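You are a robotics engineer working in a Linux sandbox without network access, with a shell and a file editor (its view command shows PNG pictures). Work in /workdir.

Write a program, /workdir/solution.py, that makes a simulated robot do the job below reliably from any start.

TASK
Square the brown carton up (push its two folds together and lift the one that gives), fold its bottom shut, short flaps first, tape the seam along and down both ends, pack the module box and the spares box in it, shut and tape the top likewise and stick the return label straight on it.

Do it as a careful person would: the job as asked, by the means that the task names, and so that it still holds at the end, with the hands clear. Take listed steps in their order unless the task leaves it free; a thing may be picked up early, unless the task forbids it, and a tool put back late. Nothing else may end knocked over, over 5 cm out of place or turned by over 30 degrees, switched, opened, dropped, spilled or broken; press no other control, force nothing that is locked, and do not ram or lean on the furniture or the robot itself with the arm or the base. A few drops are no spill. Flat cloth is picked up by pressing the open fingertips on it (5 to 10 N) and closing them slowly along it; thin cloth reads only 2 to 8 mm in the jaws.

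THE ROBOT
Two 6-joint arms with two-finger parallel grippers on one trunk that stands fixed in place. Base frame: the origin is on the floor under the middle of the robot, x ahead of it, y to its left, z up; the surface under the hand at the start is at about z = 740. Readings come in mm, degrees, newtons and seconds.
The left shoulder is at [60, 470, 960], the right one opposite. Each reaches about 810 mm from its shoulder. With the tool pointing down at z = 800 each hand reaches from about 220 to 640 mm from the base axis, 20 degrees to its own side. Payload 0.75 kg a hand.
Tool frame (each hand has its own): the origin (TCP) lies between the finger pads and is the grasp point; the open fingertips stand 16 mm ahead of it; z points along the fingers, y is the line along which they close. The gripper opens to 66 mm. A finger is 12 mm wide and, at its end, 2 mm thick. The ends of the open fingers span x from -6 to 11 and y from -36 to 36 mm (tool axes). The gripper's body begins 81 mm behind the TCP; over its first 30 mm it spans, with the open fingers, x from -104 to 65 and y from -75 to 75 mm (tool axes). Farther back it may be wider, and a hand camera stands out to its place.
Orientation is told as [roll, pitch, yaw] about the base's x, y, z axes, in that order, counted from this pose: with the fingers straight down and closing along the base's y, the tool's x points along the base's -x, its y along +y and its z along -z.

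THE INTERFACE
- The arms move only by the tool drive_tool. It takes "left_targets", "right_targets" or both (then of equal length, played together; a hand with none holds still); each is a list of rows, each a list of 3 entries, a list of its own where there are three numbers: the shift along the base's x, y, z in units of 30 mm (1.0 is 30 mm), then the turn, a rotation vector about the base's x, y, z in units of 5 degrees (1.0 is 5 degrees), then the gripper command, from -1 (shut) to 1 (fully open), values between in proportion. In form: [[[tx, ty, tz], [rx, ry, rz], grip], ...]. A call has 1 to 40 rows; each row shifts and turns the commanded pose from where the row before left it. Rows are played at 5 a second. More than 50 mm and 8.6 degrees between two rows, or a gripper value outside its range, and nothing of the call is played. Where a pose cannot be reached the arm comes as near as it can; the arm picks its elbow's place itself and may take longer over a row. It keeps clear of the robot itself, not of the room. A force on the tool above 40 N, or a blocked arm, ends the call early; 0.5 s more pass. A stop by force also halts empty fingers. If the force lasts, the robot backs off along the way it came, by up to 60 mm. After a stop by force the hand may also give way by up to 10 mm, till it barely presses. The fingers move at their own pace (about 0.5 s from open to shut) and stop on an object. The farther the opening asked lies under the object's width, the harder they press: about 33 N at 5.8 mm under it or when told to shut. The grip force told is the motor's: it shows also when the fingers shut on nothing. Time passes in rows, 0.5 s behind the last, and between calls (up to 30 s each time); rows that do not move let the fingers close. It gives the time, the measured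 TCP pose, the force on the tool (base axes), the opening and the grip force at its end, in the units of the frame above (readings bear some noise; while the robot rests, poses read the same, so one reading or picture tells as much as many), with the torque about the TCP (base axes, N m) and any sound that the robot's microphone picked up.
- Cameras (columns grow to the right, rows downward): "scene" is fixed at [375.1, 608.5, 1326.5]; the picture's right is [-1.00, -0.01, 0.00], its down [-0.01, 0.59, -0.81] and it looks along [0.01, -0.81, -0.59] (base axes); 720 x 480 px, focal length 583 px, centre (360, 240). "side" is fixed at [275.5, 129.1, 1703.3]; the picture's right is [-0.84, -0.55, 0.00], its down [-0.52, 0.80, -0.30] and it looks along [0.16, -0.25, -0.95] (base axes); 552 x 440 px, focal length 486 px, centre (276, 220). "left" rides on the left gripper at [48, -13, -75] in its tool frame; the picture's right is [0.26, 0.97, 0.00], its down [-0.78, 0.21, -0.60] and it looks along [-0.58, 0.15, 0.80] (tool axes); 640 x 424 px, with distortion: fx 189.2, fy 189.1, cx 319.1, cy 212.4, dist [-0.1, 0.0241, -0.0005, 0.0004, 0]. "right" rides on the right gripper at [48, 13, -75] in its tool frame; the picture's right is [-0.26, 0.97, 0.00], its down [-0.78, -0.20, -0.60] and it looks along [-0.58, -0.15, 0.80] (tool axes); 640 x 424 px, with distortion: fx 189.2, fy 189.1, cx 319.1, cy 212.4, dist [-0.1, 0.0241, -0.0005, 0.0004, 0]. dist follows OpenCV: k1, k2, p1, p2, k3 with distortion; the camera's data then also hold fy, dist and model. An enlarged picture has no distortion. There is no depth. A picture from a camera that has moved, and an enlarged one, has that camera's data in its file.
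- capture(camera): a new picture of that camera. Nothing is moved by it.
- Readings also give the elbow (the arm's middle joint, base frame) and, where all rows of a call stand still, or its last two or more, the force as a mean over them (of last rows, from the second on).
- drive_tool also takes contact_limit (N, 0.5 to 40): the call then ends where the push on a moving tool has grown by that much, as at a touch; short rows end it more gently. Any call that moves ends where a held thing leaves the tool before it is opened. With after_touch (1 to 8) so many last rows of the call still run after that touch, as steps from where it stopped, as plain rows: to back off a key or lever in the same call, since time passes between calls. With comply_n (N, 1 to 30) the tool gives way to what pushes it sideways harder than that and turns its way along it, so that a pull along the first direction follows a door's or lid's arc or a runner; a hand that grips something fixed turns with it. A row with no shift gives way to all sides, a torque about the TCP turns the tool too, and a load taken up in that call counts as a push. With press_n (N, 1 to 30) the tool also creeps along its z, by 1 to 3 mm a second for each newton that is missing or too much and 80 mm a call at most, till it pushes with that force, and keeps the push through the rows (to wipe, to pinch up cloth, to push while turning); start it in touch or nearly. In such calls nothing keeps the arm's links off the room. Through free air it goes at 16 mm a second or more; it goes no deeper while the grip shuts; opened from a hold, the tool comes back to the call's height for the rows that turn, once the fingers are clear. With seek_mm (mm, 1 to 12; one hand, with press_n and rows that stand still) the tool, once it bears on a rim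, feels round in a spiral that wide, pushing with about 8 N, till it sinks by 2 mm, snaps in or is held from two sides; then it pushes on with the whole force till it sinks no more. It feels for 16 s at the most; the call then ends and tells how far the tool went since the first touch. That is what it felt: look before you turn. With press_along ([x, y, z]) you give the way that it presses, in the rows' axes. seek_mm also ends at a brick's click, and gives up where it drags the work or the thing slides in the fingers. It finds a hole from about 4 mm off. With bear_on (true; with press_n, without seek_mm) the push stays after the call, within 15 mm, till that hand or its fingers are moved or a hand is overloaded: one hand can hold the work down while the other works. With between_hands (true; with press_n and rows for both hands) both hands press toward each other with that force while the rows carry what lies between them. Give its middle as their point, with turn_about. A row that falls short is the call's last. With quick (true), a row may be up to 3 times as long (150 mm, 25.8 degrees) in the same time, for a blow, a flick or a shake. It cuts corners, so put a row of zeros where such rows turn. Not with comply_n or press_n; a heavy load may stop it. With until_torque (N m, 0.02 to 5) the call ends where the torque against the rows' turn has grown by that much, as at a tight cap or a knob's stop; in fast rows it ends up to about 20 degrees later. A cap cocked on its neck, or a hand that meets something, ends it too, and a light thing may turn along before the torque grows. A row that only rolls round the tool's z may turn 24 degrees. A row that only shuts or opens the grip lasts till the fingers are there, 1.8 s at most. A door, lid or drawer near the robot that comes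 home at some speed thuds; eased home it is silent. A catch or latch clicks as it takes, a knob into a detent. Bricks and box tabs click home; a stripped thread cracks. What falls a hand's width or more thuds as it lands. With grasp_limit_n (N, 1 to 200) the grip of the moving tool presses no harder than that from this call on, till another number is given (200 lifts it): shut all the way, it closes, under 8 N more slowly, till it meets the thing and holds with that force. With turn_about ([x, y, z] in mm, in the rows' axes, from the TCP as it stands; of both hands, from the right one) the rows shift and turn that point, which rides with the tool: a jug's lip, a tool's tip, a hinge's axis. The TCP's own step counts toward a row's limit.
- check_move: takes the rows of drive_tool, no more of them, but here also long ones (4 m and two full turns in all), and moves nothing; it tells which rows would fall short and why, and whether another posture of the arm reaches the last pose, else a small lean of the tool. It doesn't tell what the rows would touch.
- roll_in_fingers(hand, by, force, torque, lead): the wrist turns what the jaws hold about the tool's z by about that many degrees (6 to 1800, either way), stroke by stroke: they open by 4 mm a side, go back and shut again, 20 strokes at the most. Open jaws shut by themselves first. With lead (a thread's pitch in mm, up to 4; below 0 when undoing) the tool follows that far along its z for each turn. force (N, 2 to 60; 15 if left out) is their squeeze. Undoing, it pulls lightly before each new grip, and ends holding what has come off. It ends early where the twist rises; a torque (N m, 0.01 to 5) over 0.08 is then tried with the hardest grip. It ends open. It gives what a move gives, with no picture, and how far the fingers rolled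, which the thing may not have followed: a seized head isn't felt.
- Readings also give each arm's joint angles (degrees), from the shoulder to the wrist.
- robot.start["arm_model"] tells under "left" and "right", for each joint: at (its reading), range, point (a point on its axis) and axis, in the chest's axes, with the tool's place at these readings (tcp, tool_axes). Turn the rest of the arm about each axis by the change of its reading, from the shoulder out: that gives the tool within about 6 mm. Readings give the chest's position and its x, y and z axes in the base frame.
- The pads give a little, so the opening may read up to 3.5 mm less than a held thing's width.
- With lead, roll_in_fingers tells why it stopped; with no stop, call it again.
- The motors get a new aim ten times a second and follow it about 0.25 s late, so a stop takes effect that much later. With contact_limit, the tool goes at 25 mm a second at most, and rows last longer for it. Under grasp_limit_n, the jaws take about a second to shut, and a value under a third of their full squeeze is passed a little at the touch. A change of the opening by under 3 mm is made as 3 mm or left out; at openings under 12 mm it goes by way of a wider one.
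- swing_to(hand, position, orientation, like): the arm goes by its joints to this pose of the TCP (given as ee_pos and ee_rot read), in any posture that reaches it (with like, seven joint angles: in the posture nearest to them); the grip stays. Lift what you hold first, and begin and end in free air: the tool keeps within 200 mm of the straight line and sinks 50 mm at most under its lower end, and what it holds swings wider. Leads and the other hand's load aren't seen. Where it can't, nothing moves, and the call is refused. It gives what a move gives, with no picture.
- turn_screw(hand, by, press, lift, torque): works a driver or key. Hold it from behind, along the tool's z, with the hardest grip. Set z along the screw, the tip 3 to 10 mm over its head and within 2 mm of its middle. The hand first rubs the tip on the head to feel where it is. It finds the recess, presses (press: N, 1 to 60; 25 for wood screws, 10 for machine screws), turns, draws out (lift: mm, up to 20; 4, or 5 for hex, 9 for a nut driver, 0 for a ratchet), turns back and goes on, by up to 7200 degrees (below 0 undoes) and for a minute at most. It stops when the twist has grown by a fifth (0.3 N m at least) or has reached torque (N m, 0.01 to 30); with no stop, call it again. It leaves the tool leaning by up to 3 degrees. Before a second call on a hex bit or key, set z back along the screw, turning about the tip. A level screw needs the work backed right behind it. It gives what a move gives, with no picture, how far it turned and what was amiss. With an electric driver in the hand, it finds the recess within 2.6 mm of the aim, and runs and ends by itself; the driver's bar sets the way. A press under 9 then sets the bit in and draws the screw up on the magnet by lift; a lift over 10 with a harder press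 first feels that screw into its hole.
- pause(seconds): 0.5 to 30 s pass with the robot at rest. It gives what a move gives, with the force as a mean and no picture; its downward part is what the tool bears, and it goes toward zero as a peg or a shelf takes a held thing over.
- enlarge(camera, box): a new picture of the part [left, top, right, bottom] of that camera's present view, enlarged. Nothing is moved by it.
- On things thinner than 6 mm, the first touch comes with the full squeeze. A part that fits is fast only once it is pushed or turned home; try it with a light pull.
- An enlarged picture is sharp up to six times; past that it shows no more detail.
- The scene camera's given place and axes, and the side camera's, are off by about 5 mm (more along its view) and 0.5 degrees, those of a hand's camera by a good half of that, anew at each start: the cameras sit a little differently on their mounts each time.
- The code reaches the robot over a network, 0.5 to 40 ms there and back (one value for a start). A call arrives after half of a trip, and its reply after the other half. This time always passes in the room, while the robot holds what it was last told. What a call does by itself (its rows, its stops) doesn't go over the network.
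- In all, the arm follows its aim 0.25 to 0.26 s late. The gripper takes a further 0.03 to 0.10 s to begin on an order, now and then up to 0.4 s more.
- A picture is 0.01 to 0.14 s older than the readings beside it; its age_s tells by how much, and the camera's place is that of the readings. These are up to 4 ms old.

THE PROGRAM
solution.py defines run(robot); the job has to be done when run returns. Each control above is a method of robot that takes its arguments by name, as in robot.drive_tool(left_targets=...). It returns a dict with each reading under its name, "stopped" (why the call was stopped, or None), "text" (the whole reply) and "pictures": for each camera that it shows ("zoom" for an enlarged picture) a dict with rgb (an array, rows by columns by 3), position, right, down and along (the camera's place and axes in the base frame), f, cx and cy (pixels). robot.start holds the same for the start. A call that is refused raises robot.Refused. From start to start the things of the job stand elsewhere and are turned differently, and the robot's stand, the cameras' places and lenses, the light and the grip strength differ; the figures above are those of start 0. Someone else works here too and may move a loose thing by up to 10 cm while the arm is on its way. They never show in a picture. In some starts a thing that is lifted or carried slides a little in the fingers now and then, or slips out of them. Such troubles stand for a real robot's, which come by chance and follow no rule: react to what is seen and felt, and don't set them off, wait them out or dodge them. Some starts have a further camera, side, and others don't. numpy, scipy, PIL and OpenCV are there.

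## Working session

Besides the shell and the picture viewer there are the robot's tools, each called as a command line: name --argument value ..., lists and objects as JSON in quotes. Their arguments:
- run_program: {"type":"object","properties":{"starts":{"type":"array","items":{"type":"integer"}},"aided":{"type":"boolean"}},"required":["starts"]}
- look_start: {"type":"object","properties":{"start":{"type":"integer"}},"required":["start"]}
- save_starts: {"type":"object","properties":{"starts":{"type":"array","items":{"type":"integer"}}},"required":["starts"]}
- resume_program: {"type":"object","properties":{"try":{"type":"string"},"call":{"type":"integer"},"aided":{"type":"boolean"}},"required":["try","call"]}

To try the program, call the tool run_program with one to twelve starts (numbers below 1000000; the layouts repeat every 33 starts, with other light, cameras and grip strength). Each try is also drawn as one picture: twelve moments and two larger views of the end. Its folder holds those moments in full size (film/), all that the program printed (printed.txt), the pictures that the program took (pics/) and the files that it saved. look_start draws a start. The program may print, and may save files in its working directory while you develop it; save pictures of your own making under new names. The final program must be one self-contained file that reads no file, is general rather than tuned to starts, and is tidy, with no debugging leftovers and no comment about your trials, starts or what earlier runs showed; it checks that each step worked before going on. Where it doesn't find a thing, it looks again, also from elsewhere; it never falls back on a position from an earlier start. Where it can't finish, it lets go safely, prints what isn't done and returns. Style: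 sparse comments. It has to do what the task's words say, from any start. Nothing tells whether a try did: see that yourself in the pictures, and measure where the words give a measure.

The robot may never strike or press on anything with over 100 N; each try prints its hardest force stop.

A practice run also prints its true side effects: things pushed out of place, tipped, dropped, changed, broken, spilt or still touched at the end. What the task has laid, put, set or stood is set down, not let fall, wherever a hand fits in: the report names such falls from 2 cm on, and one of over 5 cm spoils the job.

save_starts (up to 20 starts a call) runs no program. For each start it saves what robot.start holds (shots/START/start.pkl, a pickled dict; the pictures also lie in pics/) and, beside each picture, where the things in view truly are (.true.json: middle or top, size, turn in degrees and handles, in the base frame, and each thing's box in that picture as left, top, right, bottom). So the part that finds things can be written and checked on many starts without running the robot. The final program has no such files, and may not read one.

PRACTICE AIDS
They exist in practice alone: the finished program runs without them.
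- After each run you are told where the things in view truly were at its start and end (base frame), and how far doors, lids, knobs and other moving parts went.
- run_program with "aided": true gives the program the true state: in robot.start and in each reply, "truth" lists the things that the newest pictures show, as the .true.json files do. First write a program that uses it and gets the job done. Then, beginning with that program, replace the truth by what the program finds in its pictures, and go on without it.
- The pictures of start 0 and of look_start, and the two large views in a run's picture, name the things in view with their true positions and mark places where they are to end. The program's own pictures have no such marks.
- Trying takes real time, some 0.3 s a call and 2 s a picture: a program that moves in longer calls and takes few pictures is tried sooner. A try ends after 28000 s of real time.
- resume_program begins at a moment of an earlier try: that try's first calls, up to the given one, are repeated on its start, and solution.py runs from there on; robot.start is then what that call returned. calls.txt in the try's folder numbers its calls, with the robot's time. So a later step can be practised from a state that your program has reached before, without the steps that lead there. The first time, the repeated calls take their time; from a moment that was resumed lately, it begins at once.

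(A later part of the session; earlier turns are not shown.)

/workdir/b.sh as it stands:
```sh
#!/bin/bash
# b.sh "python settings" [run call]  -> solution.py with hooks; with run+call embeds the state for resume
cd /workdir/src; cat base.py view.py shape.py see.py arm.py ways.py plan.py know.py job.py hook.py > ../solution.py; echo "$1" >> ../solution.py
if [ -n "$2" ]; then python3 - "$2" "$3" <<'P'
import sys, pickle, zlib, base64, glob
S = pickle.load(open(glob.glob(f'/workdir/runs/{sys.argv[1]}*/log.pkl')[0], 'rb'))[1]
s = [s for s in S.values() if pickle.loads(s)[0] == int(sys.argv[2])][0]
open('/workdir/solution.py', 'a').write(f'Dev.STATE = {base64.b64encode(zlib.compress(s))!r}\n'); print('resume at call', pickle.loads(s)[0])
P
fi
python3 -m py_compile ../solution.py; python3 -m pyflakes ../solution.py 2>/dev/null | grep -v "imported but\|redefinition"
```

View /tmp/o.png

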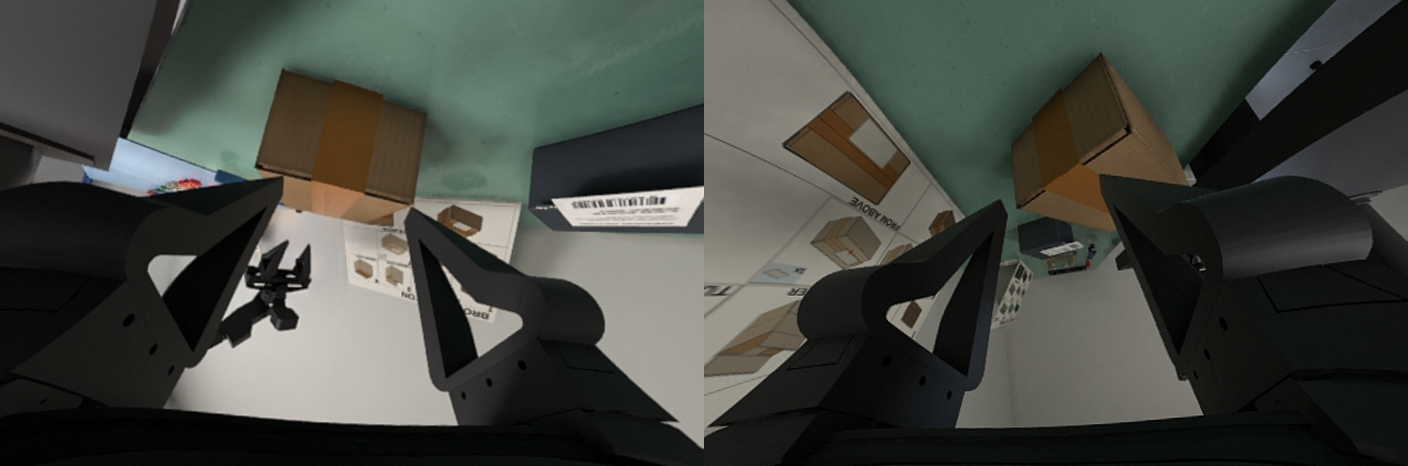

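```bash
cd /workdir/src; wc -l *.py; cat b.sh; cat job.py
```

```text
  224 arm.py
  189 base.py
  133 hook.py
  447 job.py
  108 know.py
  122 plan.py
  209 see.py
  167 shape.py
   24 t_sv.py
   90 view.py
  177 ways.py
 1890 total

# ---------------------------------------------------------------- the job

SLACK = np.zeros(3)


def part(ways, i, j=None): return {h: way[i:j] for h, way in ways.items()}


class Job(Watcher):
    def carry(self, thing, plan, destination=None):
        """Bring a box where plan() says; it gives the hand, its way and the box's pose at the end."""
        def ways():
            nonlocal h, Q
            h, way, Q = plan()
            return {h: way}

        h, _, Q = plan()
        self.move(h, grip=1)
        way = self.approach(thing, ways, other(h))[h]
        arm, grip = self.arm[h], inv(way[1]) @ thing.pose()
        self.move(h, up(way[1], 28), hold=1)
        self.settle(h, within=2.5)
        self.move(h, way[1], step=10, hold=1)
        self.move(h, grip=-1, rows=6, grasp_limit_n=18)
        if abs(arm.width() - thing.size[1] + 1) > 4:
            raise Trouble(f'the {thing.name} is not between the fingers')
        arm.bear(1.5, at(grip, cloud(thing.local, 40)))
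        self.away.append(thing)
        try:
            self.move(h, way[2:4], step=20, hold=1)
            Q = destination(Q) if destination else Q
            grip = self.in_hand(h, thing, grip, other(h))
            T = Q @ inv(grip)
            self.move(h, up(T, max(way[3][2, 3] - T[2, 3], 30)))
            self.settle(h, within=2)
            self.move(h, up(T, 18), step=20)
            arm.bear()
            self.move(h, up(T, -1), step=5, hold=1)
        finally:
            arm.bear()
            self.away.remove(thing)
        thing.x = A([*Q[:2, 3], yaw_of(Q)])
        self.move(h, grip=1, rows=3, grasp_limit_n=200)
        self.move(h, up(T, max(way[3][2, 3] - T[2, 3], 70)), step=20)

    def park(self, thing, keep_out, wanted=None):
        h, Q = plan_parking(thing, self.room(thing), keep_out, self.front, wanted)

        def plan():
            result = plan_carry(h, thing, Q, self.room(thing))
            if not result:
                raise Trouble(f'the {thing.name} is out of reach')
            return h, *result

        self.carry(thing, plan)
        self.find(thing)

    def clear_away(self, clouds, later=()):
        """Set the boxes aside that lie in the way of these clouds of points."""
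        zone = Room(footprint(*clouds), [])
        for thing in self.boxes:
            if thing not in self.away and zone(at(thing.pose(), cloud(thing.local, 10))).min() < 12:
                self.park(thing, footprint(*clouds, *later))

    def drag(self, x):
        self.go(gl=-1, gr=-1)
        ways = self.approach(self.carton, lambda: dragging(self.carton.pose(), place(x), self.room(self.carton)))
        self.go(**{h: up(way[1], 14) for h, way in ways.items()})
        self.go(**part(ways, 1, 2), step=6)
        self.go(fl=-5 * EZ, fr=-5 * EZ, rows=2, hold=1)
        ways = {h: [up(T, self.arm[h].miss()[2]) for T in way[1:-1]] for h, way in ways.items()}
        self.go(**part(ways, 0, 1), **{'f' + h[0]: 2.5 * unit(tip(way[-1]) - tip(way[-2])) - 5 * EZ for h, way in ways.items()}, rows=2)
        self.go(**part(ways, 1), step=12, hold=1)
        self.go(**{h: up(arm.pose(), 60) for h, arm in self.arm.items()}, fl=SLACK, fr=SLACK)
        self.carton.x = x
        self.find(self.carton)

    def make_room(self):
        for slack in (0, 2, 4, 6, 8):
            room = self.room(self.carton, *self.boxes)
            plan = plan_squaring(self.carton, self.boxes, room, self.front, self.station, slack)
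            if plan:
                x, clouds = plan
                there, tube = (x == self.carton.x).all(), Tube('inverted', self.station, 90, [90] * 4)
                self.clear_away(clouds, flip_clouds(tube, *plan_flip(tube, room, self.front)))
                if there:
                    return
                self.drag(x)
        raise Trouble('there is no room to square the carton up')

    def square_up(self):
        self.make_room()
        flat, planned = self.carton, self.carton.x
        self.go(gl=-1, gr=-1)
        for force in (13, 19, 25):
            self.approach(flat, lambda: squaring(flat.pose()))
            if norm(flat.x - planned) > 25:
                raise Trouble('the carton has moved')
            if self.open_folds(force):
                return
        raise Trouble('the folds do not give')

    def open_folds(self, force):
        flat, C = self.carton, self.carton.pose()
        ex = C[:3, 0]

        def toward(a, f): return f * C[:3, :3] @ unit([-100, 0, 3.5] - right_fold(a))

        self.go(left=at_left_fold(C, -110, 28), right=at_right_fold(C, 256, 22))
        self.settle(*HANDS)
        self.go(left=at_left_fold(C, -109, 4), right=at_right_fold(C, 254, 4), step=4, hold=1)
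        C, D = (up(C, self.feel(h) - BENCH - 0.5) for h in HANDS)
        self.go(left=at_left_fold(C, -109, 0), right=at_right_fold(D, 249, 9), fl=-8 * EZ, step=4, hold=1)
        self.go(right=at_right_fold(D, 244, 8), step=4, hold=1)
        self.settle('right', within=0.8)
        self.go(right=at_right_fold(D, 236, 8), step=4, hold=1)
        self.go(fl=4 * ex - 8 * EZ, fr=-6 * ex, rows=5, hold=1)
        self.go(right=at_right_fold(D, 233, 26), step=4, hold=1)
        self.go(fl=0.6 * force * ex - 8 * EZ, fr=-force * ex, rows=force // 3, hold=2)
        self.go(right=[lifting(D, a, 6) for a in (15, 20)], fr=toward(20, 8), fl=5 * ex - 8 * EZ, step=8)
        self.go(right=[lifting(D, a, 3) for a in range(25, 61, 5)], fr=toward(60, 3), fl=2 * ex - 6 * EZ, step=10, hold=1)
        self.carton = Tube('lying', flat.x, 60)
        if not self.locate(self.carton, self.looks()) or self.carton.x[3] < 40:
            self.carton = flat
            self.go(left=at_left_fold(C, -120, 90), right=at_right_fold(C, 250, 140), fl=SLACK, fr=SLACK)
            return False
        self.go(right=[lifting(D, a) for a in range(65, 91, 5)], fr=toward(90, 3), step=10, hold=1,
                left=[at_left_fold(C, -109, 0, tilt) for tilt in np.linspace(30, 46, 6)])
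        self.go(fr=-10 * EZ, rows=3, hold=1)
        self.go(left=squaring(C)['left'][3:], fl=SLACK)
        # folded card springs back, so the walls are taken well past square
        self.go(right=[lifting(D, a) for a in range(95, 116, 5)], fr=-5 * EZ, step=10)
        self.go(right=[lifting(D, a) for a in range(120, 136, 5)], fr=-3 * EZ, step=8, hold=1)
        self.go(right=[lifting(D, a, 2) for a in range(130, 49, -5)], fr=SLACK, step=12)
        self.go(right=[tf(30 * ex + z * EZ) @ self.right.goal for z in (30, 90)])
        self.carton.x[3] = 80
        return True

    def stand(self):
        tube, arm = self.carton, self.right
        self.find(tube)
        self.clear_away([tube_cloud(tube, standing(tube, self.station)[1])])
        self.go(gr=1)
        way = self.approach(tube, lambda: {'right': standing(tube, self.station)[0]}, 'left')['right']
        self.go(right=way[1], step=15)
        self.settle('right')
        self.go(right=way[2:4], step=12, hold=1)
        self.pinch('right')
        arm.bear(1.1, at(inv(way[3]), [tube.middle()[:3, 3]]))
        self.go(right=way[4:-2], step=15, hold=1)
        arm.bear()
        self.go(right=way[-2], step=5, hold=1)
        self.go(gr=-0.3, rows=4)
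        self.go(right=way[-1], step=15)
        self.carton = Tube('inverted', self.station, tube.x[3])
        self.find(self.carton)

    def shut(self):
        """Fold the short flaps, then the long ones; the left hand stays on those."""
        tube = self.carton

        def measure():
            self.locate(tube, self.looks())
            return tube.rim()

        def ways():
            U = tube.rim()
            return {'left': [up(short_left(U, -15), 70), short_left(U, -15), short_left(U, 105)],
                    'right': [up(short_right(U, -12), 50), short_right(U, -12), on_both_short(U)]}

        self.go(gl=-1, gr=1)
        self.go(**part(self.approach(tube, ways), 1, 2))
        U = tube.rim()
        ex = U[:3, 0]
        self.go(left=short_left(U, 0), right=short_right(U, 0), step=8)
        self.go(left=short_left(U, 15), right=short_right(U, 15), fl=4 * ex, fr=-4 * ex, step=5)
        self.go(left=[short_left(U, a) for a in range(30, 106, 15)], right=[short_right(U, a) for a in np.linspace(30, 108, 6)],
                fl=-5 * EZ, fr=-4 * EZ, step=10)
        self.go(right=on_both_short(U), step=6, hold=1)
        self.go(left=[short_left(U, 60), up(short_left(U, 0), 45)], fl=SLACK, fr=-7 * EZ, hold=1)
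        tube.x[[3, 5, 7]] = 88, 100, 100
        U = measure()

        def pinch(a): return on_flap(U, 1, a, -78, 45)

        a = tube.x[6]
        self.enter(U[2, 3] + 20, left=[up(back(pinch(a), 60), 10), pinch(a), pinch(25), pinch(50)])
        self.go(gl=0.1, rows=2)
        self.go(left=pinch(a), step=15, hold=1)
        self.pinch('left')
        self.go(left=[pinch(b) for b in np.linspace(a, 50, 12)], fl=-7 * EZ, hold=1)
        self.go(right=up(self.right.goal, 110), fr=SLACK, step=15)
        self.go(gr=-1)
        a, tube.x[5:] = tube.x[4], (80, 50, 80)
        self.enter(U[2, 3] + 82, right=[up(long_right(U, a - 15), 50), long_right(U, a - 15), long_right(U, 90)])
        U = measure()
        a, ey = tube.x[4], U[:3, 1]
        self.go(right=long_right(U, a - 15))
        self.go(right=long_right(U, a), step=8)
        self.go(right=[long_right(U, b) for b in np.linspace(min(a, 0) + 15, 15, 3)], fl=-4 * ey - 7 * EZ, fr=5 * ey, step=6)
        self.go(right=[long_right(U, b) for b in range(30, 91, 10)], left=[pinch(b) for b in (50, 48, 42, 36, 30, 25, 25)],
                fl=SLACK, fr=-10 * EZ, step=8, hold=1)
        self.go(gl=1, rows=3)
        self.go(left=long_left(U, 20))
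        self.go(left=[long_left(U, b) for b in range(30, 91, 10)], fl=-14 * EZ, step=8, hold=1)
        self.go(right=up(self.right.goal, 100), fr=SLACK)
        tube.x[3:] = 90
        self.stand_by('right', tube)
        measure()
        if min(tube.x[[4, 6]]) < 75:
            raise Trouble('a long flap stands open')

    def take_gun(self):
        gun = self.gun
        self.go(gr=0.5)
        way = self.approach(gun, lambda: {'right': reaching_gun(gun.pose())})['right']
        self.go(right=way[1])
        self.settle('right')
        self.go(right=way[2], step=10, hold=1)
        self.go(gr=-1, hold=4)
        if abs(self.right.width() - 21) > 5:
            raise Trouble('the tape gun is not between the fingers')
        self.away.append(gun)
        self.right.bear(4.5, at(inv(GUN_GRIP), cloud(gun.local, 40)))
        self.go(right=way[1::-1], step=12, hold=2)

    def put_gun(self):
        way = reaching_gun(self.gun.pose())
        self.enter(right=way)
        self.go(right=way[1], step=15)
        self.right.bear()
        self.right.point = A([0, 0, 16.0])
        self.go(right=up(way[2], 1), step=5, hold=1)
        self.go(gr=0.5, rows=4)
        self.away.remove(self.gun)
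        self.go(right=way[1::-1], step=15)

    def tape(self):
        tube = self.carton
        self.take_gun()
        U = tube.rim()
        grip = self.in_hand('right', self.gun, inv(GUN_GRIP))

        def T(*p): return rolling(U, *p) @ inv(grip)
        def aside(z): return U @ tool([-70, 55, z], -50, 45)

        self.enter(right=[T(150, 0, 25)] + [T(*p) for p in TAPE_PASS])
        grip = self.in_hand('right', self.gun, grip, 'left', 'scene')
        ex, self.right.point = U[:3, 0], at(grip, ROLLER + [0, 0, 29])
        self.go(right=T(132, -40, 35))
        self.settle('right')
        self.go(right=T(115, -40, 35), step=5)
        self.go(fr=-6 * ex, fl=4 * ex - 14 * EZ, rows=4, hold=1)
        self.go(right=T(115, -4, 35), step=6)
        self.go(right=T(114, 22, 30), fr=SLACK, fl=-14 * EZ, step=4)
        self.go(right=[T(92, 22, 22), T(90, 12, 20)], step=6)
        self.go(fr=-7 * EZ, rows=3, hold=1)
        self.go(right=T(25, 12, 10), fr=-2 * ex - 7 * EZ, step=8, hold=1)
        self.go(left=up(self.left.goal, 30), fl=SLACK, step=10)
        self.go(left=aside(35), gl=0)
        self.go(left=aside(3.5), step=8)
        self.go(fl=-16 * EZ, rows=3, hold=1)
        self.go(right=[T(-50, 12, -20), T(-92, 12, -45)], step=8, hold=1)
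        self.go(right=[T(-112, 15, -50), T(-124, 3, -55), T(-124, -14, -58)], fr=SLACK, fl=-3 * ex - 16 * EZ, step=5, hold=1)
        self.go(right=T(-115, -14, -58), fr=6 * ex, rows=4, hold=1)
        for z in range(-20, -63, -7): self.go(right=T(-115, z, -58), step=4, hold=1)
        for x in (-125, -140, -155, -170): self.go(right=T(x, -62, -58), fr=SLACK, step=5, hold=1)
        self.go(right=[T(-140, 50, -25), T(0, 70, 0)])
        self.put_gun()
        self.go(left=up(self.left.goal, 15), fl=SLACK, step=5)
        self.go(left=up(self.left.goal, 45), gl=1)

    def seal(self):
        self.shut()
        self.tape()
        self.carton = Tube(self.carton.state, self.carton.x, 90, [90] * 4, taped=True)
        self.find(self.carton)

    def turn_over(self):
        tube = self.carton
        x, sense = plan_flip(tube, self.room(tube, *self.boxes), self.front)
        self.clear_away(flip_clouds(tube, x, sense))
        self.go(gl=1, gr=1)
        ways = self.approach(tube, lambda: flipping(tube.x, x, sense)[0])
        path = flipping(tube.x, x, sense)[1]

        def squeeze(i, force=7): return {'f' + h[0]: -SIGN[h] * force * path[i][:3, :3] @ DIAGONAL for h in HANDS}

        self.go(**part(ways, 1, 2))
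        self.settle(*HANDS)
        self.go(**part(ways, 2, 3), step=6)
        self.go(**squeeze(0), rows=4, hold=1)
        self.go(**part(ways, 3, 5), step=15)
        self.go(**part(ways, 5, 14), **squeeze(11))
        self.go(**part(ways, 14, -3), **squeeze(-1), hold=1)
        self.go(**part(ways, -3, -2), step=6, hold=1)
        self.carton = Tube('upright', x)
        for move in (dict(squeeze(0, 0), rows=3), dict(part(ways, -2, -1), step=10), part(ways, -2)):
            try:
                self.go(**move)
            except Dropped:
                pass
        self.find(self.carton)

    def pinch(self, *hands):
        self.go(**{'g' + h[0]: -1 for h in hands}, rows=4)
        if not all(1 < self.arm[h].width() < 6 for h in hands):
            raise Trouble('the card is not between the fingers')

    def unpinch(self, *hands):
        self.go(**{'g' + h[0]: 0.1 for h in hands}, rows=3)
        self.go(**{h: back(self.arm[h].goal, 60) for h in hands})

    def slide(self):
        """Draw the open carton to the station, if it is not there."""
        tube = self.carton
        for _ in range(3):
            tube.face(self.station[2])
            if norm(tube.x[:2] - self.station[:2]) < 22 and abs(tube.x[2] - self.station[2]) < 9:
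                return
            self.clear_away([tube_cloud(tube, [tube.middle(), tube.middle([*self.station, 90])])])
            self.go(gr=0.2)
            way = self.approach(tube, lambda: {'right': sliding(tube, self.station)}, 'left')['right']
            self.go(right=way[1], step=15, hold=1)
            self.pinch('right')
            self.go(right=way[2:], step=20, hold=1)
            tube.x[:3] = self.station
            self.unpinch('right')
            self.find(tube)
        raise Trouble('the carton does not come along')

    def spread(self):
        """Bend both long flaps outward."""
        tube = self.carton
        self.go(gl=0.2, gr=0.2)
        ways = self.approach(tube, lambda: spreading(tube))
        self.go(**part(ways, 1, 2), step=15, hold=1)
        self.pinch(*HANDS)
        self.go(**part(ways, 2), hold=1)
        self.go(**{h: way[-2:-5:-1] for h, way in ways.items()})
        tube.x[[4, 6]] = -27
        self.unpinch(*HANDS)
        self.find(tube)

    def open_up(self):
        self.slide()
        self.spread()
        self.slide()

    def pack(self, thing):
        tube = self.carton
        below = 7 + sum(t.size[2] for t in self.boxes if t in self.away)

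        def plan(P=None): return plan_carry('right', thing, up(tube.pose(), below), self.room(thing), P)

        def checked():
            result = plan()
            if not result:
                raise Trouble(f'the {thing.name} is out of reach')
            return 'right', *result

        def destination(Q):
            old = tube.pose()
            self.locate(tube, self.looks())
            return tube.pose() @ inv(old) @ Q

        self.find(thing)
        if not plan():
            self.park(thing, 0 * self.unknown, plan)
        self.carry(thing, checked, destination)
        self.away.append(thing)

    def label(self):
        tube, feeder = self.carton, self.feeder
        self.find(feeder)
        hold = label_hold(up(feeder.pose(), 75))
        self.go(gl=-0.2)
        way = self.approach(feeder, lambda: {'left': peeling(up(feeder.pose(), 75), hold)}, 'right')['left']
        self.go(left=way[1])
        self.settle('left')
        self.go(left=way[2], step=8, hold=1)
        self.go(gl=-1, rows=4)
        self.go(left=way[3], step=4, hold=1)
        self.go(left=way[4], step=6, hold=1)
        self.go(left=way[5], step=15, hold=1)

        def lay():
            Q = label_place(tube.rim())
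            return {'left': [up(laying(Q, 32, hold), 50), *(laying(Q, a, hold) for a in (30, 25, 20, 15, 10, 6))]}

        self.left.bear(0, A([[0, 0, 105.0]]))
        way = self.approach(tube, lay, 'right')['left']
        self.left.bear()
        Q = label_place(tube.rim())

        def over(y, z): return Q @ tool([0, y, z], -90, 25)

        def pat(y):
            self.go(right=over(y, 15), fr=SLACK, step=15)
            self.go(right=over(y, 3), step=6)
            self.go(fr=-6 * EZ, rows=2, hold=1)

        def lift(): self.go(right=up(self.right.goal, 12), fr=SLACK)

        self.go(left=up(way[1], 14))
        self.settle('left')
        self.go(left=way[1:], step=4, hold=1)
        self.go(gr=0.1)
        self.enter(right=[over(40, 60), over(-40, 0)])
        pat(40)
        lift()
        pat(15)
        self.go(left=on_label(Q, -35, 14, hold, 62), gl=-0.6, rows=4)
        self.go(left=on_label(Q, -70, 14, hold, 62), step=5, hold=1)
        self.go(left=on_label(Q, -120, 80, hold, 62))
        for y in (-10, -30, -44):
            lift()
            pat(y)
        self.go(right=over(-44, 90), fr=SLACK)
        self.find(tube)

    def let_go(self):
        for arm in self.arm.values():
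            arm.restart()

    def steps(self):
        return [('finding the things', self.survey), ('squaring the carton up', self.square_up), ('standing it on end', self.stand),
                ('shutting and taping its bottom', self.seal), ('turning it over', self.turn_over), ('spreading its flaps', self.open_up),
                *((f'packing the {thing.name}', lambda thing=thing: self.pack(thing)) for thing in self.boxes),
                ('shutting and taping its top', self.seal), ('labelling it', self.label)]


def run(robot):
    job = Job(robot)
    steps = job.steps()
    for i, (what, step) in enumerate(steps):
        for _ in range(3):
            try:
                step()
                break
            except Trouble as why:
                print(f'Trouble with {what}: {why}')
                job.let_go()
        else:
            print('Not done:', ', '.join(what for what, _ in steps[i:]))
            returncat: b.sh: No such file or directory
```

```bash
cd /workdir; cat b.sh; cd src; cat base.py arm.py
```

```text
#!/bin/bash
# b.sh "python settings" [run call]  -> solution.py with hooks; with run+call embeds the state for resume
cd /workdir/src; cat base.py view.py shape.py see.py arm.py ways.py plan.py know.py job.py hook.py > ../solution.py; echo "$1" >> ../solution.py
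if [ -n "$2" ]; then python3 - "$2" "$3" <<'P'
import sys, pickle, zlib, base64, glob
S = pickle.load(open(glob.glob(f'/workdir/runs/{sys.argv[1]}*/log.pkl')[0], 'rb'))[1]
s = [s for s in S.values() if pickle.loads(s)[0] == int(sys.argv[2])][0]
open('/workdir/solution.py', 'a').write(f'Dev.STATE = {base64.b64encode(zlib.compress(s))!r}\n'); print('resume at call', pickle.loads(s)[0])
P
fi
python3 -m py_compile ../solution.py; python3 -m pyflakes ../solution.py 2>/dev/null | grep -v "imported but\|redefinition"
"""Erects, packs, tapes and labels a carton with two arms. Lengths are in mm, angles in degrees, forces in N."""
import cv2
import numpy as np
from scipy.spatial import cKDTree
from scipy.spatial.transform import Rotation

A = np.array
EX, EY, EZ = np.eye(3)
HANDS = ('left', 'right')
BENCH = 740.0
DOWN = np.diag([-1.0, 1.0, -1.0])


class Trouble(Exception):
    """A step did not work."""


# ---------------------------------------------------------------- geometry

def other(h): return HANDS[h == 'left']
def sd(a): return np.sin(np.radians(a))
def cd(a): return np.cos(np.radians(a))
def norm(v): return np.linalg.norm(v, axis=-1)
def unit(v): return A(v, float) / norm(v)
def wrap(a, period=360.0): return (a + period / 2) % period - period / 2
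def rv(v): return Rotation.from_rotvec(np.radians(v)).as_matrix()
def vr(R): return np.degrees(Rotation.from_matrix(R).as_rotvec())
def rx(a): return A([[1, 0, 0], [0, cd(a), -sd(a)], [0, sd(a), cd(a)]])
def ry(a): return A([[cd(a), 0, sd(a)], [0, 1, 0], [-sd(a), 0, cd(a)]])
def rz(a): return A([[cd(a), -sd(a), 0], [sd(a), cd(a), 0], [0, 0, 1]])
def axes(z, y): return np.column_stack([np.cross(y, z), y, z])


def tf(p=(0, 0, 0), R=None):
    T = np.eye(4)
    T[:3, 3] = p
    if R is not None:
        T[:3, :3] = R
    return T


def inv(T): return tf(-T[:3, :3].T @ T[:3, 3], T[:3, :3].T)
def at(T, p): return np.asarray(p, float) @ T[:3, :3].T + T[:3, 3]
def up(T, z): return tf([0, 0, z]) @ T
def back(T, d): return T @ tf([0, 0, -d])
def tip(T): return at(T, [0, 0, 16])
def nudge(T, x): return T @ tf(x[:3], rv(x[3:6]))
def place(x, z=BENCH): return tf([x[0], x[1], z], rz(x[2]))
def yaw_of(T): return np.degrees(np.arctan2(T[1, 0], T[0, 0]))
def turn_between(T0, T1): return vr(T1[:3, :3] @ T0[:3, :3].T)


def blend(T0, T1, s):
    return tf(T0[:3, 3] + s * (T1[:3, 3] - T0[:3, 3]), rv(s * turn_between(T0, T1)) @ T0[:3, :3])


def tool(p, head, tilt=0.0, roll=0.0):
    """Fingertips at p, leaning by `tilt` so that they point toward `head`; `roll` turns about the fingers."""
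    R = rz(head) @ ry(-tilt) @ rz(roll) @ DOWN
    return tf(A(p, float) - 16 * R[:, 2], R)


def eye(p, dist, head, tilt, roll=0.0):
    """The tool pose whose camera sees p clear of the fingers, from that distance and direction."""
    R = rz(head) @ ry(-tilt) @ rz(roll) @ DOWN
    S = R @ ry(10)
    return tf(A(p, float) - dist * R[:, 2] - S @ [48, 0, -75], S)


# ---------------------------------------------------------------- kinematics

SHOULDER = {'left': A([60.0, 470, 960]), 'right': A([60.0, -470, 960])}
TRUNK = A([188.0, 818])  # x and z of the upper front edge of what the hands have to keep off
HULL = A([[x, s * y, z] for s in (-1, 1) for x, y, z in ((-6, 36, 16), (11, 36, 16), (0, 52, -40), (0, 86, -85), (0, 86, -100), (55, 25, -68),
          (55, 25, -110), (-92, 22, -100), (-92, 22, -135), (34, 34, -150), (-34, 34, -150), (34, 34, -230), (-34, 34, -230))])
SIGN = {'left': -1, 'right': 1}
UPPER, FORE, HAND, BEND = np.hypot(300, 60), 300.0, 200.0, np.degrees(np.arctan2(60, 300))
LIMITS = A([[-175, -104, 2, -175, -105, -175], [175, 70, 178, 175, 126, 175]], float)
STIFF = np.radians([77, 265, 227, 45, 55, 20])
FRICTION = A([0.13, 0.65, 0.4, 0.18, 0.13, 0.17])


def chain(h, q):
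    """The tool's pose, and a point and the direction of each joint's axis."""
    s = SIGN[h]
    R0 = rz(s * q[0])
    elbow = SHOULDER[h] + R0 @ ry(q[1]) @ [60, 0, 300]
    R2 = R0 @ ry(q[1] + q[2])
    w = elbow + FORE * R2[:, 2]
    R3 = R2 @ rz(s * q[3])
    R = R3 @ ry(q[4]) @ rz(s * q[5])
    return (tf(w + HAND * R[:, 2], R), A([SHOULDER[h], SHOULDER[h], elbow, w, w, w]),
            A([s * EZ, R0[:, 1], R0[:, 1], s * R2[:, 2], R3[:, 1], s * R[:, 2]]))


def fk(h, q): return chain(h, q)[0]
def foot(h, error): return nudge(tf(SHOULDER[h]), error[6:12]) @ tf(-SHOULDER[h])


def ik(h, T, flip=False):
    s = SIGN[h]
    w = T[:3, 3] - HAND * T[:3, 2] - SHOULDER[h]
    d = norm(w)
    if not 100 < d < UPPER + FORE - 0.5:
        return None
    head, slope = np.degrees(np.arctan2([w[1], np.hypot(w[0], w[1])], [w[0], w[2]]))
    a, b = np.degrees(np.arccos([(UPPER**2 + d**2 - FORE**2) / (2 * UPPER * d),
                                 (UPPER**2 + FORE**2 - d**2) / (2 * UPPER * FORE)]))
    M = (rz(head) @ ry(slope - a + 180 - b)).T @ T[:3, :3]
    q4, q5, q6 = np.degrees(np.arctan2([M[1, 2], np.hypot(M[0, 2], M[1, 2]), M[2, 1]], [M[0, 2], M[2, 2], -M[2, 0]]))
    if flip:
        q4, q5, q6 = wrap(q4 + 180), -q5, wrap(q6 + 180)
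    return A([s * head, slope - a - BEND, 180 - b + BEND, s * q4, q5, s * q6])


def follow(h, T, q0):
    """The joint angles for T that lie nearest to q0."""
    q = ik(h, T)
    if q is None:
        return None
    both = q, q * [1, 1, 1, 1, -1, 1] + [0, 0, 0, 180, 0, 180]
    return min((q0 + wrap(c - q0) for c in both), key=lambda c: np.abs(c - q0).sum())


def dense(way, step=30.0, turn=8.0):
    out = way[:1]
    for T0, T1 in zip(way, way[1:]):
        n = int(max(norm(T1[:3, 3] - T0[:3, 3]) / step, norm(turn_between(T0, T1)) / turn)) + 1
        out += [blend(T0, T1, (i + 1) / n) for i in range(n - 1)] + [T1]
    return out


def ease(h, way):
    """How many degrees the joints have to spare along these poses, and whether the wrist is flipped for that."""
    way, best = dense(way), (-99.0, False)
    off_trunk = (A([at(T, HULL) for T in way])[..., ::2] - TRUNK).max(-1).min() + 2
    for flip in (False, True):
        Q = [ik(h, way[0], flip)]
        for T in way:
            if Q[-1] is not None:
                Q.append(follow(h, T, Q[-1]))
        if Q[-1] is None:
            break
        Q = A(Q)
        spare = min((Q - LIMITS[0]).min(), (LIMITS[1] - Q).min(), Q[:, 2].min() - BEND - 5,
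                    45 - np.abs(np.diff(Q, axis=0)).max(), 2 * np.abs(Q[:, 4]).min() - 8, off_trunk)
        best = max(best, (float(spare), flip))
        if spare > 10:
            break
    return best


def swing(h, q0, q1, floor, outline):
    """Joint angles from q0 to q1: the wrist goes round the shoulder, with the hand's outline above floor(points)."""
    wrists = [at(fk(h, q), [0, 0, -HAND]) - SHOULDER[h] for q in (q0, q1)]
    w0, w1 = (A([norm(w[:2]), w[2]]) for w in wrists)
    n = int(max(np.abs(q1 - q0).max() / 4, norm(w1 - w0) / 25)) + 1

    def angles(s, more):
        w = w0 + s * (w1 - w0) + more
        w *= min(1, (UPPER + FORE - 1) / norm(w))
        q = q0 + s * (q1 - q0)
        q[1:3] = ik(h, tf(SHOULDER[h] + [w[0], 0, w[1] + HAND]))[1:3]
        return q

    def lack(q):
        P = at(fk(h, q), outline)
        return np.maximum([150 - norm((P - SHOULDER[h])[:, :2]).min(), (floor(P) - P[:, 2]).max()], 0)

    def rise(s, more):
        return [angles(s, more * k) for k in np.arange(0, 1, 25 / max(norm(more), 25))]

    S, more = np.linspace(0, 1, n + 1), np.zeros((n + 1, 2))
    for _ in range(3):
        more += [lack(angles(s, m)) for s, m in zip(S, more)]
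    more = (more - 25 * np.abs(np.arange(n + 1) - np.arange(n + 1)[:, None])[..., None]).max(1)
    return A(rise(0, more[0]) + [angles(s, m) for s, m in zip(S, more)] + rise(1, more[-1])[::-1])


def lead(h, q, push=np.zeros(3), point=(0, 0, 16), load=(0, (0, 0, 0))):
    """How far the soft joints must be aimed ahead to bear the arm, a load and a push at a point of the tool."""
    T, P, ax = chain(h, q)

    def torque(p, force, n=6):
        return (ax * np.cross(p - P, force)).sum(1) * (np.arange(6) < n) / 1000

    return (torque(P[2], 5.5 * EZ, 2) + torque(P[3], 7 * EZ, 3) + torque(at(T, point), push)
            + torque(at(T, load[1]), load[0] * EZ)) / STIFF


# ---------------------------------------------------------------- moving the arms

class Dropped(Trouble):
    """A held thing left the fingers."""


class Arm:
    """One arm. `goal` is where the tool should truly be, `aim` is what the motors were told for that."""

    def __init__(self, side, reply):
        self.side, self.reply = side, reply
        self.camera, self.offset, self.foot = Camera(side), np.zeros(6), np.eye(4)
        self.bias, self.trim, self.way = np.zeros(6), np.zeros(6), np.zeros(6)
        self.push, self.point, self.load = np.zeros(3), A([0, 0, 16.0]), (0, np.zeros(3))
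        self.grip, self.adrift, self.outline = 1.0, False, OUTLINE
        self.q = self.joints()
        self.goal = self.pose()
        self.aim = tf(self.goal[:3, 3] + [1, 0, 7.5], DOWN)

    def read(self):
        R = Rotation.from_euler('xyz', self.reply[self.side + '_ee_rot'], degrees=True).as_matrix()
        return tf(self.reply[self.side + '_ee_pos'], R @ DOWN)

    def joints(self):
        rough = np.delete(A(self.reply[self.side + '_joint angles'], float), 2)
        q = follow(self.side, self.read(), rough)
        return q if q is not None and np.abs(q - rough).max() < 0.5 else rough

    def reach(self, q): return self.foot @ fk(self.side, q)
    def pose(self): return self.reach(self.joints() + self.offset)
    def width(self): return self.reply[self.side + '_gripper_width']
    def miss(self): return tip(self.pose()) - tip(self.goal)

    def bear(self, weight=0.0, points=np.zeros((0, 3))):
        """Allow for a held thing, given by points in the tool's frame."""
        self.load, self.outline = (weight, points.sum(0) / max(len(points), 1)), np.vstack([OUTLINE, points])

    def angles(self, T, near=None):
        q = follow(self.side, inv(self.foot) @ T, self.q if near is None else near)
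        if q is None:
            raise Trouble(f'the {self.side} arm does not reach that far')
        return q

    def calibrate(self):
        self.q = self.q + self.camera.error[:6] - self.offset
        self.offset, self.foot = self.camera.error[:6].copy(), foot(self.side, self.camera.error)
        self.goal = self.reach(self.q)

    def aim_for(self, q):
        ahead = lead(self.side, q, self.push, self.point, self.load) + FRICTION * self.way + self.bias + self.trim
        return fk(self.side, q - self.offset + ahead)

    def vet(self, way):
        q = self.q
        for T in way:
            q, last = self.angles(T, q), q
            if min((q - LIMITS[0]).min(), (LIMITS[1] - q).min()) < 0 or np.abs(q - last).max() > 45:
                raise Trouble(f'the {self.side} arm is at the end of a joint')

    def advance(self, T, push):
        q = self.angles(T)
        self.way = np.clip(self.way + (q - self.q) / 0.2, -1, 1)
        self.q, self.goal, self.push = q, T, push
        return self.aim_for(q)

    def restart(self):
        """Carry on from where a stopped call has left the arm."""
        self.q = self.joints() + self.offset
        self.goal, self.push, self.way, self.trim = self.pose(), np.zeros(3), np.zeros(6), np.zeros(6)
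        self.aim, self.adrift = self.aim_for(self.q), True

    def correct(self, gain):
        """Learn from the miss at rest in free air; returns what is left of it, joint by joint."""
        e = self.angles(self.goal) - self.angles(self.pose())
        if self.adrift:
            self.aim, self.adrift = fk(self.side, self.angles(self.foot @ self.aim) - e), False
            return 0 * e
        if abs(self.q[4]) > 20:
            self.bias += gain * np.clip(e, -1, 1)
        return e


class Arms:
    def __init__(self, robot):
        self.robot, self.reply, self.scene = robot, robot.start, Camera('scene')
        self.arm = {h: Arm(h, robot.start) for h in HANDS}
        self.left, self.right = self.arm['left'], self.arm['right']

    def call(self, name, **args):
        try:
            reply = getattr(self.robot, name)(**args)
        except self.robot.Refused as why:
            raise Trouble(f'{name} was refused: {why}')
        if 'left_ee_pos' in reply:
            self.reply = self.left.reply = self.right.reply = reply
        return reply

    def go(self, left=None, right=None, gl=None, gr=None, fl=None, fr=None, step=30.0, turn=6.0, rows=1, hold=0, **more):
        """Move through the poses given for each hand, with grips gl, gr, while the pushes change to fl, fr."""
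        ways, pushes = {}, {}
        for arm, way, grip, push in zip((self.left, self.right), (left, right), (gl, gr), (fl, fr)):
            if way is not None or grip is not None or push is not None:
                ways[arm] = [arm.goal] + (way if isinstance(way, list) else [arm.goal if way is None else way])
                pushes[arm] = arm.push, arm.push if push is None else A(push, float)
                arm.grip = arm.grip if grip is None else grip
        poses = []
        for i in range(max(map(len, ways.values())) - 1):
            legs = {arm: (way[min(i, len(way) - 1)], way[min(i + 1, len(way) - 1)]) for arm, way in ways.items()}
            n = max(max(rows, norm(b[:3, 3] - a[:3, 3]) / step, norm(turn_between(a, b)) / turn) for a, b in legs.values())
            n = int(np.ceil(n - 1e-6))
            poses += [{arm: blend(a, b, (j + 1) / n) for arm, (a, b) in legs.items()} for j in range(n)]
        steps = [{arm: (T, pushes[arm][0] + (pushes[arm][1] - pushes[arm][0]) * (i + 1) / len(poses))
                  for arm, T in row.items()} for i, row in enumerate(poses)]
        for arm in ways:
            arm.vet([row[arm] for row in poses])
        played = [r for row in steps + steps[-1:] * hold for r in self.rows(row)]
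        for i in range(0, len(played), 40):
            targets = {arm.side + '_targets': [row[arm] for row in played[i:i + 40]] for arm in ways}
            self.check(self.call('drive_tool', **targets, **more), ways)

    @staticmethod
    def rows(row):
        moves = {}
        for arm, (T, push) in row.items():
            aim = arm.advance(T, push)
            moves[arm], arm.aim = (aim[:3, 3] - arm.aim[:3, 3], turn_between(arm.aim, aim)), aim
        n = int(max(max(norm(d) / 49, norm(r) / 8.4) for d, r in moves.values())) + 1
        return [{arm: [(d / 30 / n).tolist(), (r / 5 / n).tolist(), float(arm.grip)] for arm, (d, r) in moves.items()}] * n

    @staticmethod
    def check(reply, arms):
        short = 'out of reach' in reply['text']
        if reply['stopped'] or short:
            far = max(norm(arm.miss()) for arm in arms) > 12
            for arm in arms:
                arm.restart()
            if reply['stopped']:
                raise (Dropped if 'left the tool' in reply['stopped'] else Trouble)(reply['stopped'])
            if far:
                raise Trouble('an arm fell short of its goal')
        for arm in arms:
            arm.q = follow(arm.side, inv(arm.foot) @ arm.goal, arm.joints() + arm.offset)

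    def move(self, h, way=None, grip=None, push=None, **more):
        self.go(**{h: way, 'g' + h[0]: grip, 'f' + h[0]: push}, **more)

    def hop(self, arm, q):
        """A short move by the joints, for where the wrist passes its singular posture."""
        arm.way = np.zeros(6)
        T = arm.aim_for(q)
        angles = Rotation.from_matrix(T[:3, :3] @ DOWN).as_euler('xyz', degrees=True)
        reply = self.call('swing_to', hand=arm.side, position=T[:3, 3].tolist(), orientation=angles.tolist(),
                          like=np.insert(q - arm.offset, 2, 0).tolist())
        arm.aim, arm.goal, arm.q = T, arm.reach(q), q
        self.check(reply, [arm])

    def enter(self, floor=None, **ways):
        """Go over all things, or above `floor`, to the start of each hand's way, in the wrist posture that suits all of it."""
        under = self.room().floor if floor is None else lambda P: floor
        paths = {}
        for h, way in ways.items():
            arm = self.arm[h]
            way = [inv(arm.foot) @ T for T in way]
            spare, flip = ease(h, way)
            if spare < 1:
                raise Trouble(f'the {h} arm cannot get there')
            arm.trim = np.zeros(6)
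            paths[h] = swing(h, arm.q, ik(h, way[0], flip), under, arm.outline)
        for hands in self.order(paths):
            rest = {}
            for h in hands:
                arm, Q = self.arm[h], paths[h]
                near = np.flatnonzero(np.abs(Q[:, 4]) < 10)
                if len(near):
                    i, j = near[0], min(near[-1] + 1, len(Q) - 1)
                    if i:
                        self.move(h, [arm.reach(q) for q in Q[:i]])
                    self.hop(arm, Q[j])
                    Q = Q[j:]
                rest[h] = [arm.reach(q) for q in Q]
            self.go(**rest, hold=1)
        for h in ways:
            self.arm[h].correct(0.15)

    def order(self, paths):
        """Whether the arms go these paths together or one after the other, so that they keep apart."""
        if len(paths) < 2:
            return [list(paths)]
        P = {h: [arm_cloud(h, [q], self.arm[h].outline) for q in [*Q[::2], Q[-1]]] for h, Q in paths.items()}
        whole = {h: np.vstack(P[h]) for h in HANDS}
        if gap(*whole.values()) > 40:
            return [HANDS]
        h = max(HANDS, key=lambda h: min(gap(whole[h], P[other(h)][0]), gap(whole[other(h)], P[h][-1])))
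        return [[h], [other(h)]]

    def settle(self, *hands, within=1.2):
        """Trim the aim till the hands rest on their goals."""
        for _ in range(3):
            off = [arm for arm in map(self.arm.get, hands)
                   if max(norm(arm.miss()), norm(turn_between(arm.goal, arm.pose()))) > within]
            if not off:
                return
            for arm in off:
                e = np.clip(arm.correct(0), -3, 3)
                turning = np.abs(e) > 0.12
                arm.trim += e * np.where(turning & (e * arm.way < 0), 0.5, 1)
                arm.way = np.where(turning, np.sign(e), arm.way)
            self.go(**{arm.side: arm.goal for arm in off}, hold=1)

    def feel(self, h):
        """Lower the fingertips till they bear on something; returns their height there."""
        arm = self.arm[h]
        free = arm.miss()[2]
        for _ in range(7):
            self.move(h, up(arm.goal, -1.5), hold=1)
            if arm.miss()[2] > free + 1.6:
                return tip(arm.pose())[2]
        raise Trouble(f'the {h} hand feels nothing under it')

    def look(self, h):
        picture, arm = self.call('capture', camera=h)['pictures'][h], self.arm.get(h)
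        return View(picture, arm.camera, arm.joints(), arm.read()) if arm else View(picture, self.scene)
```

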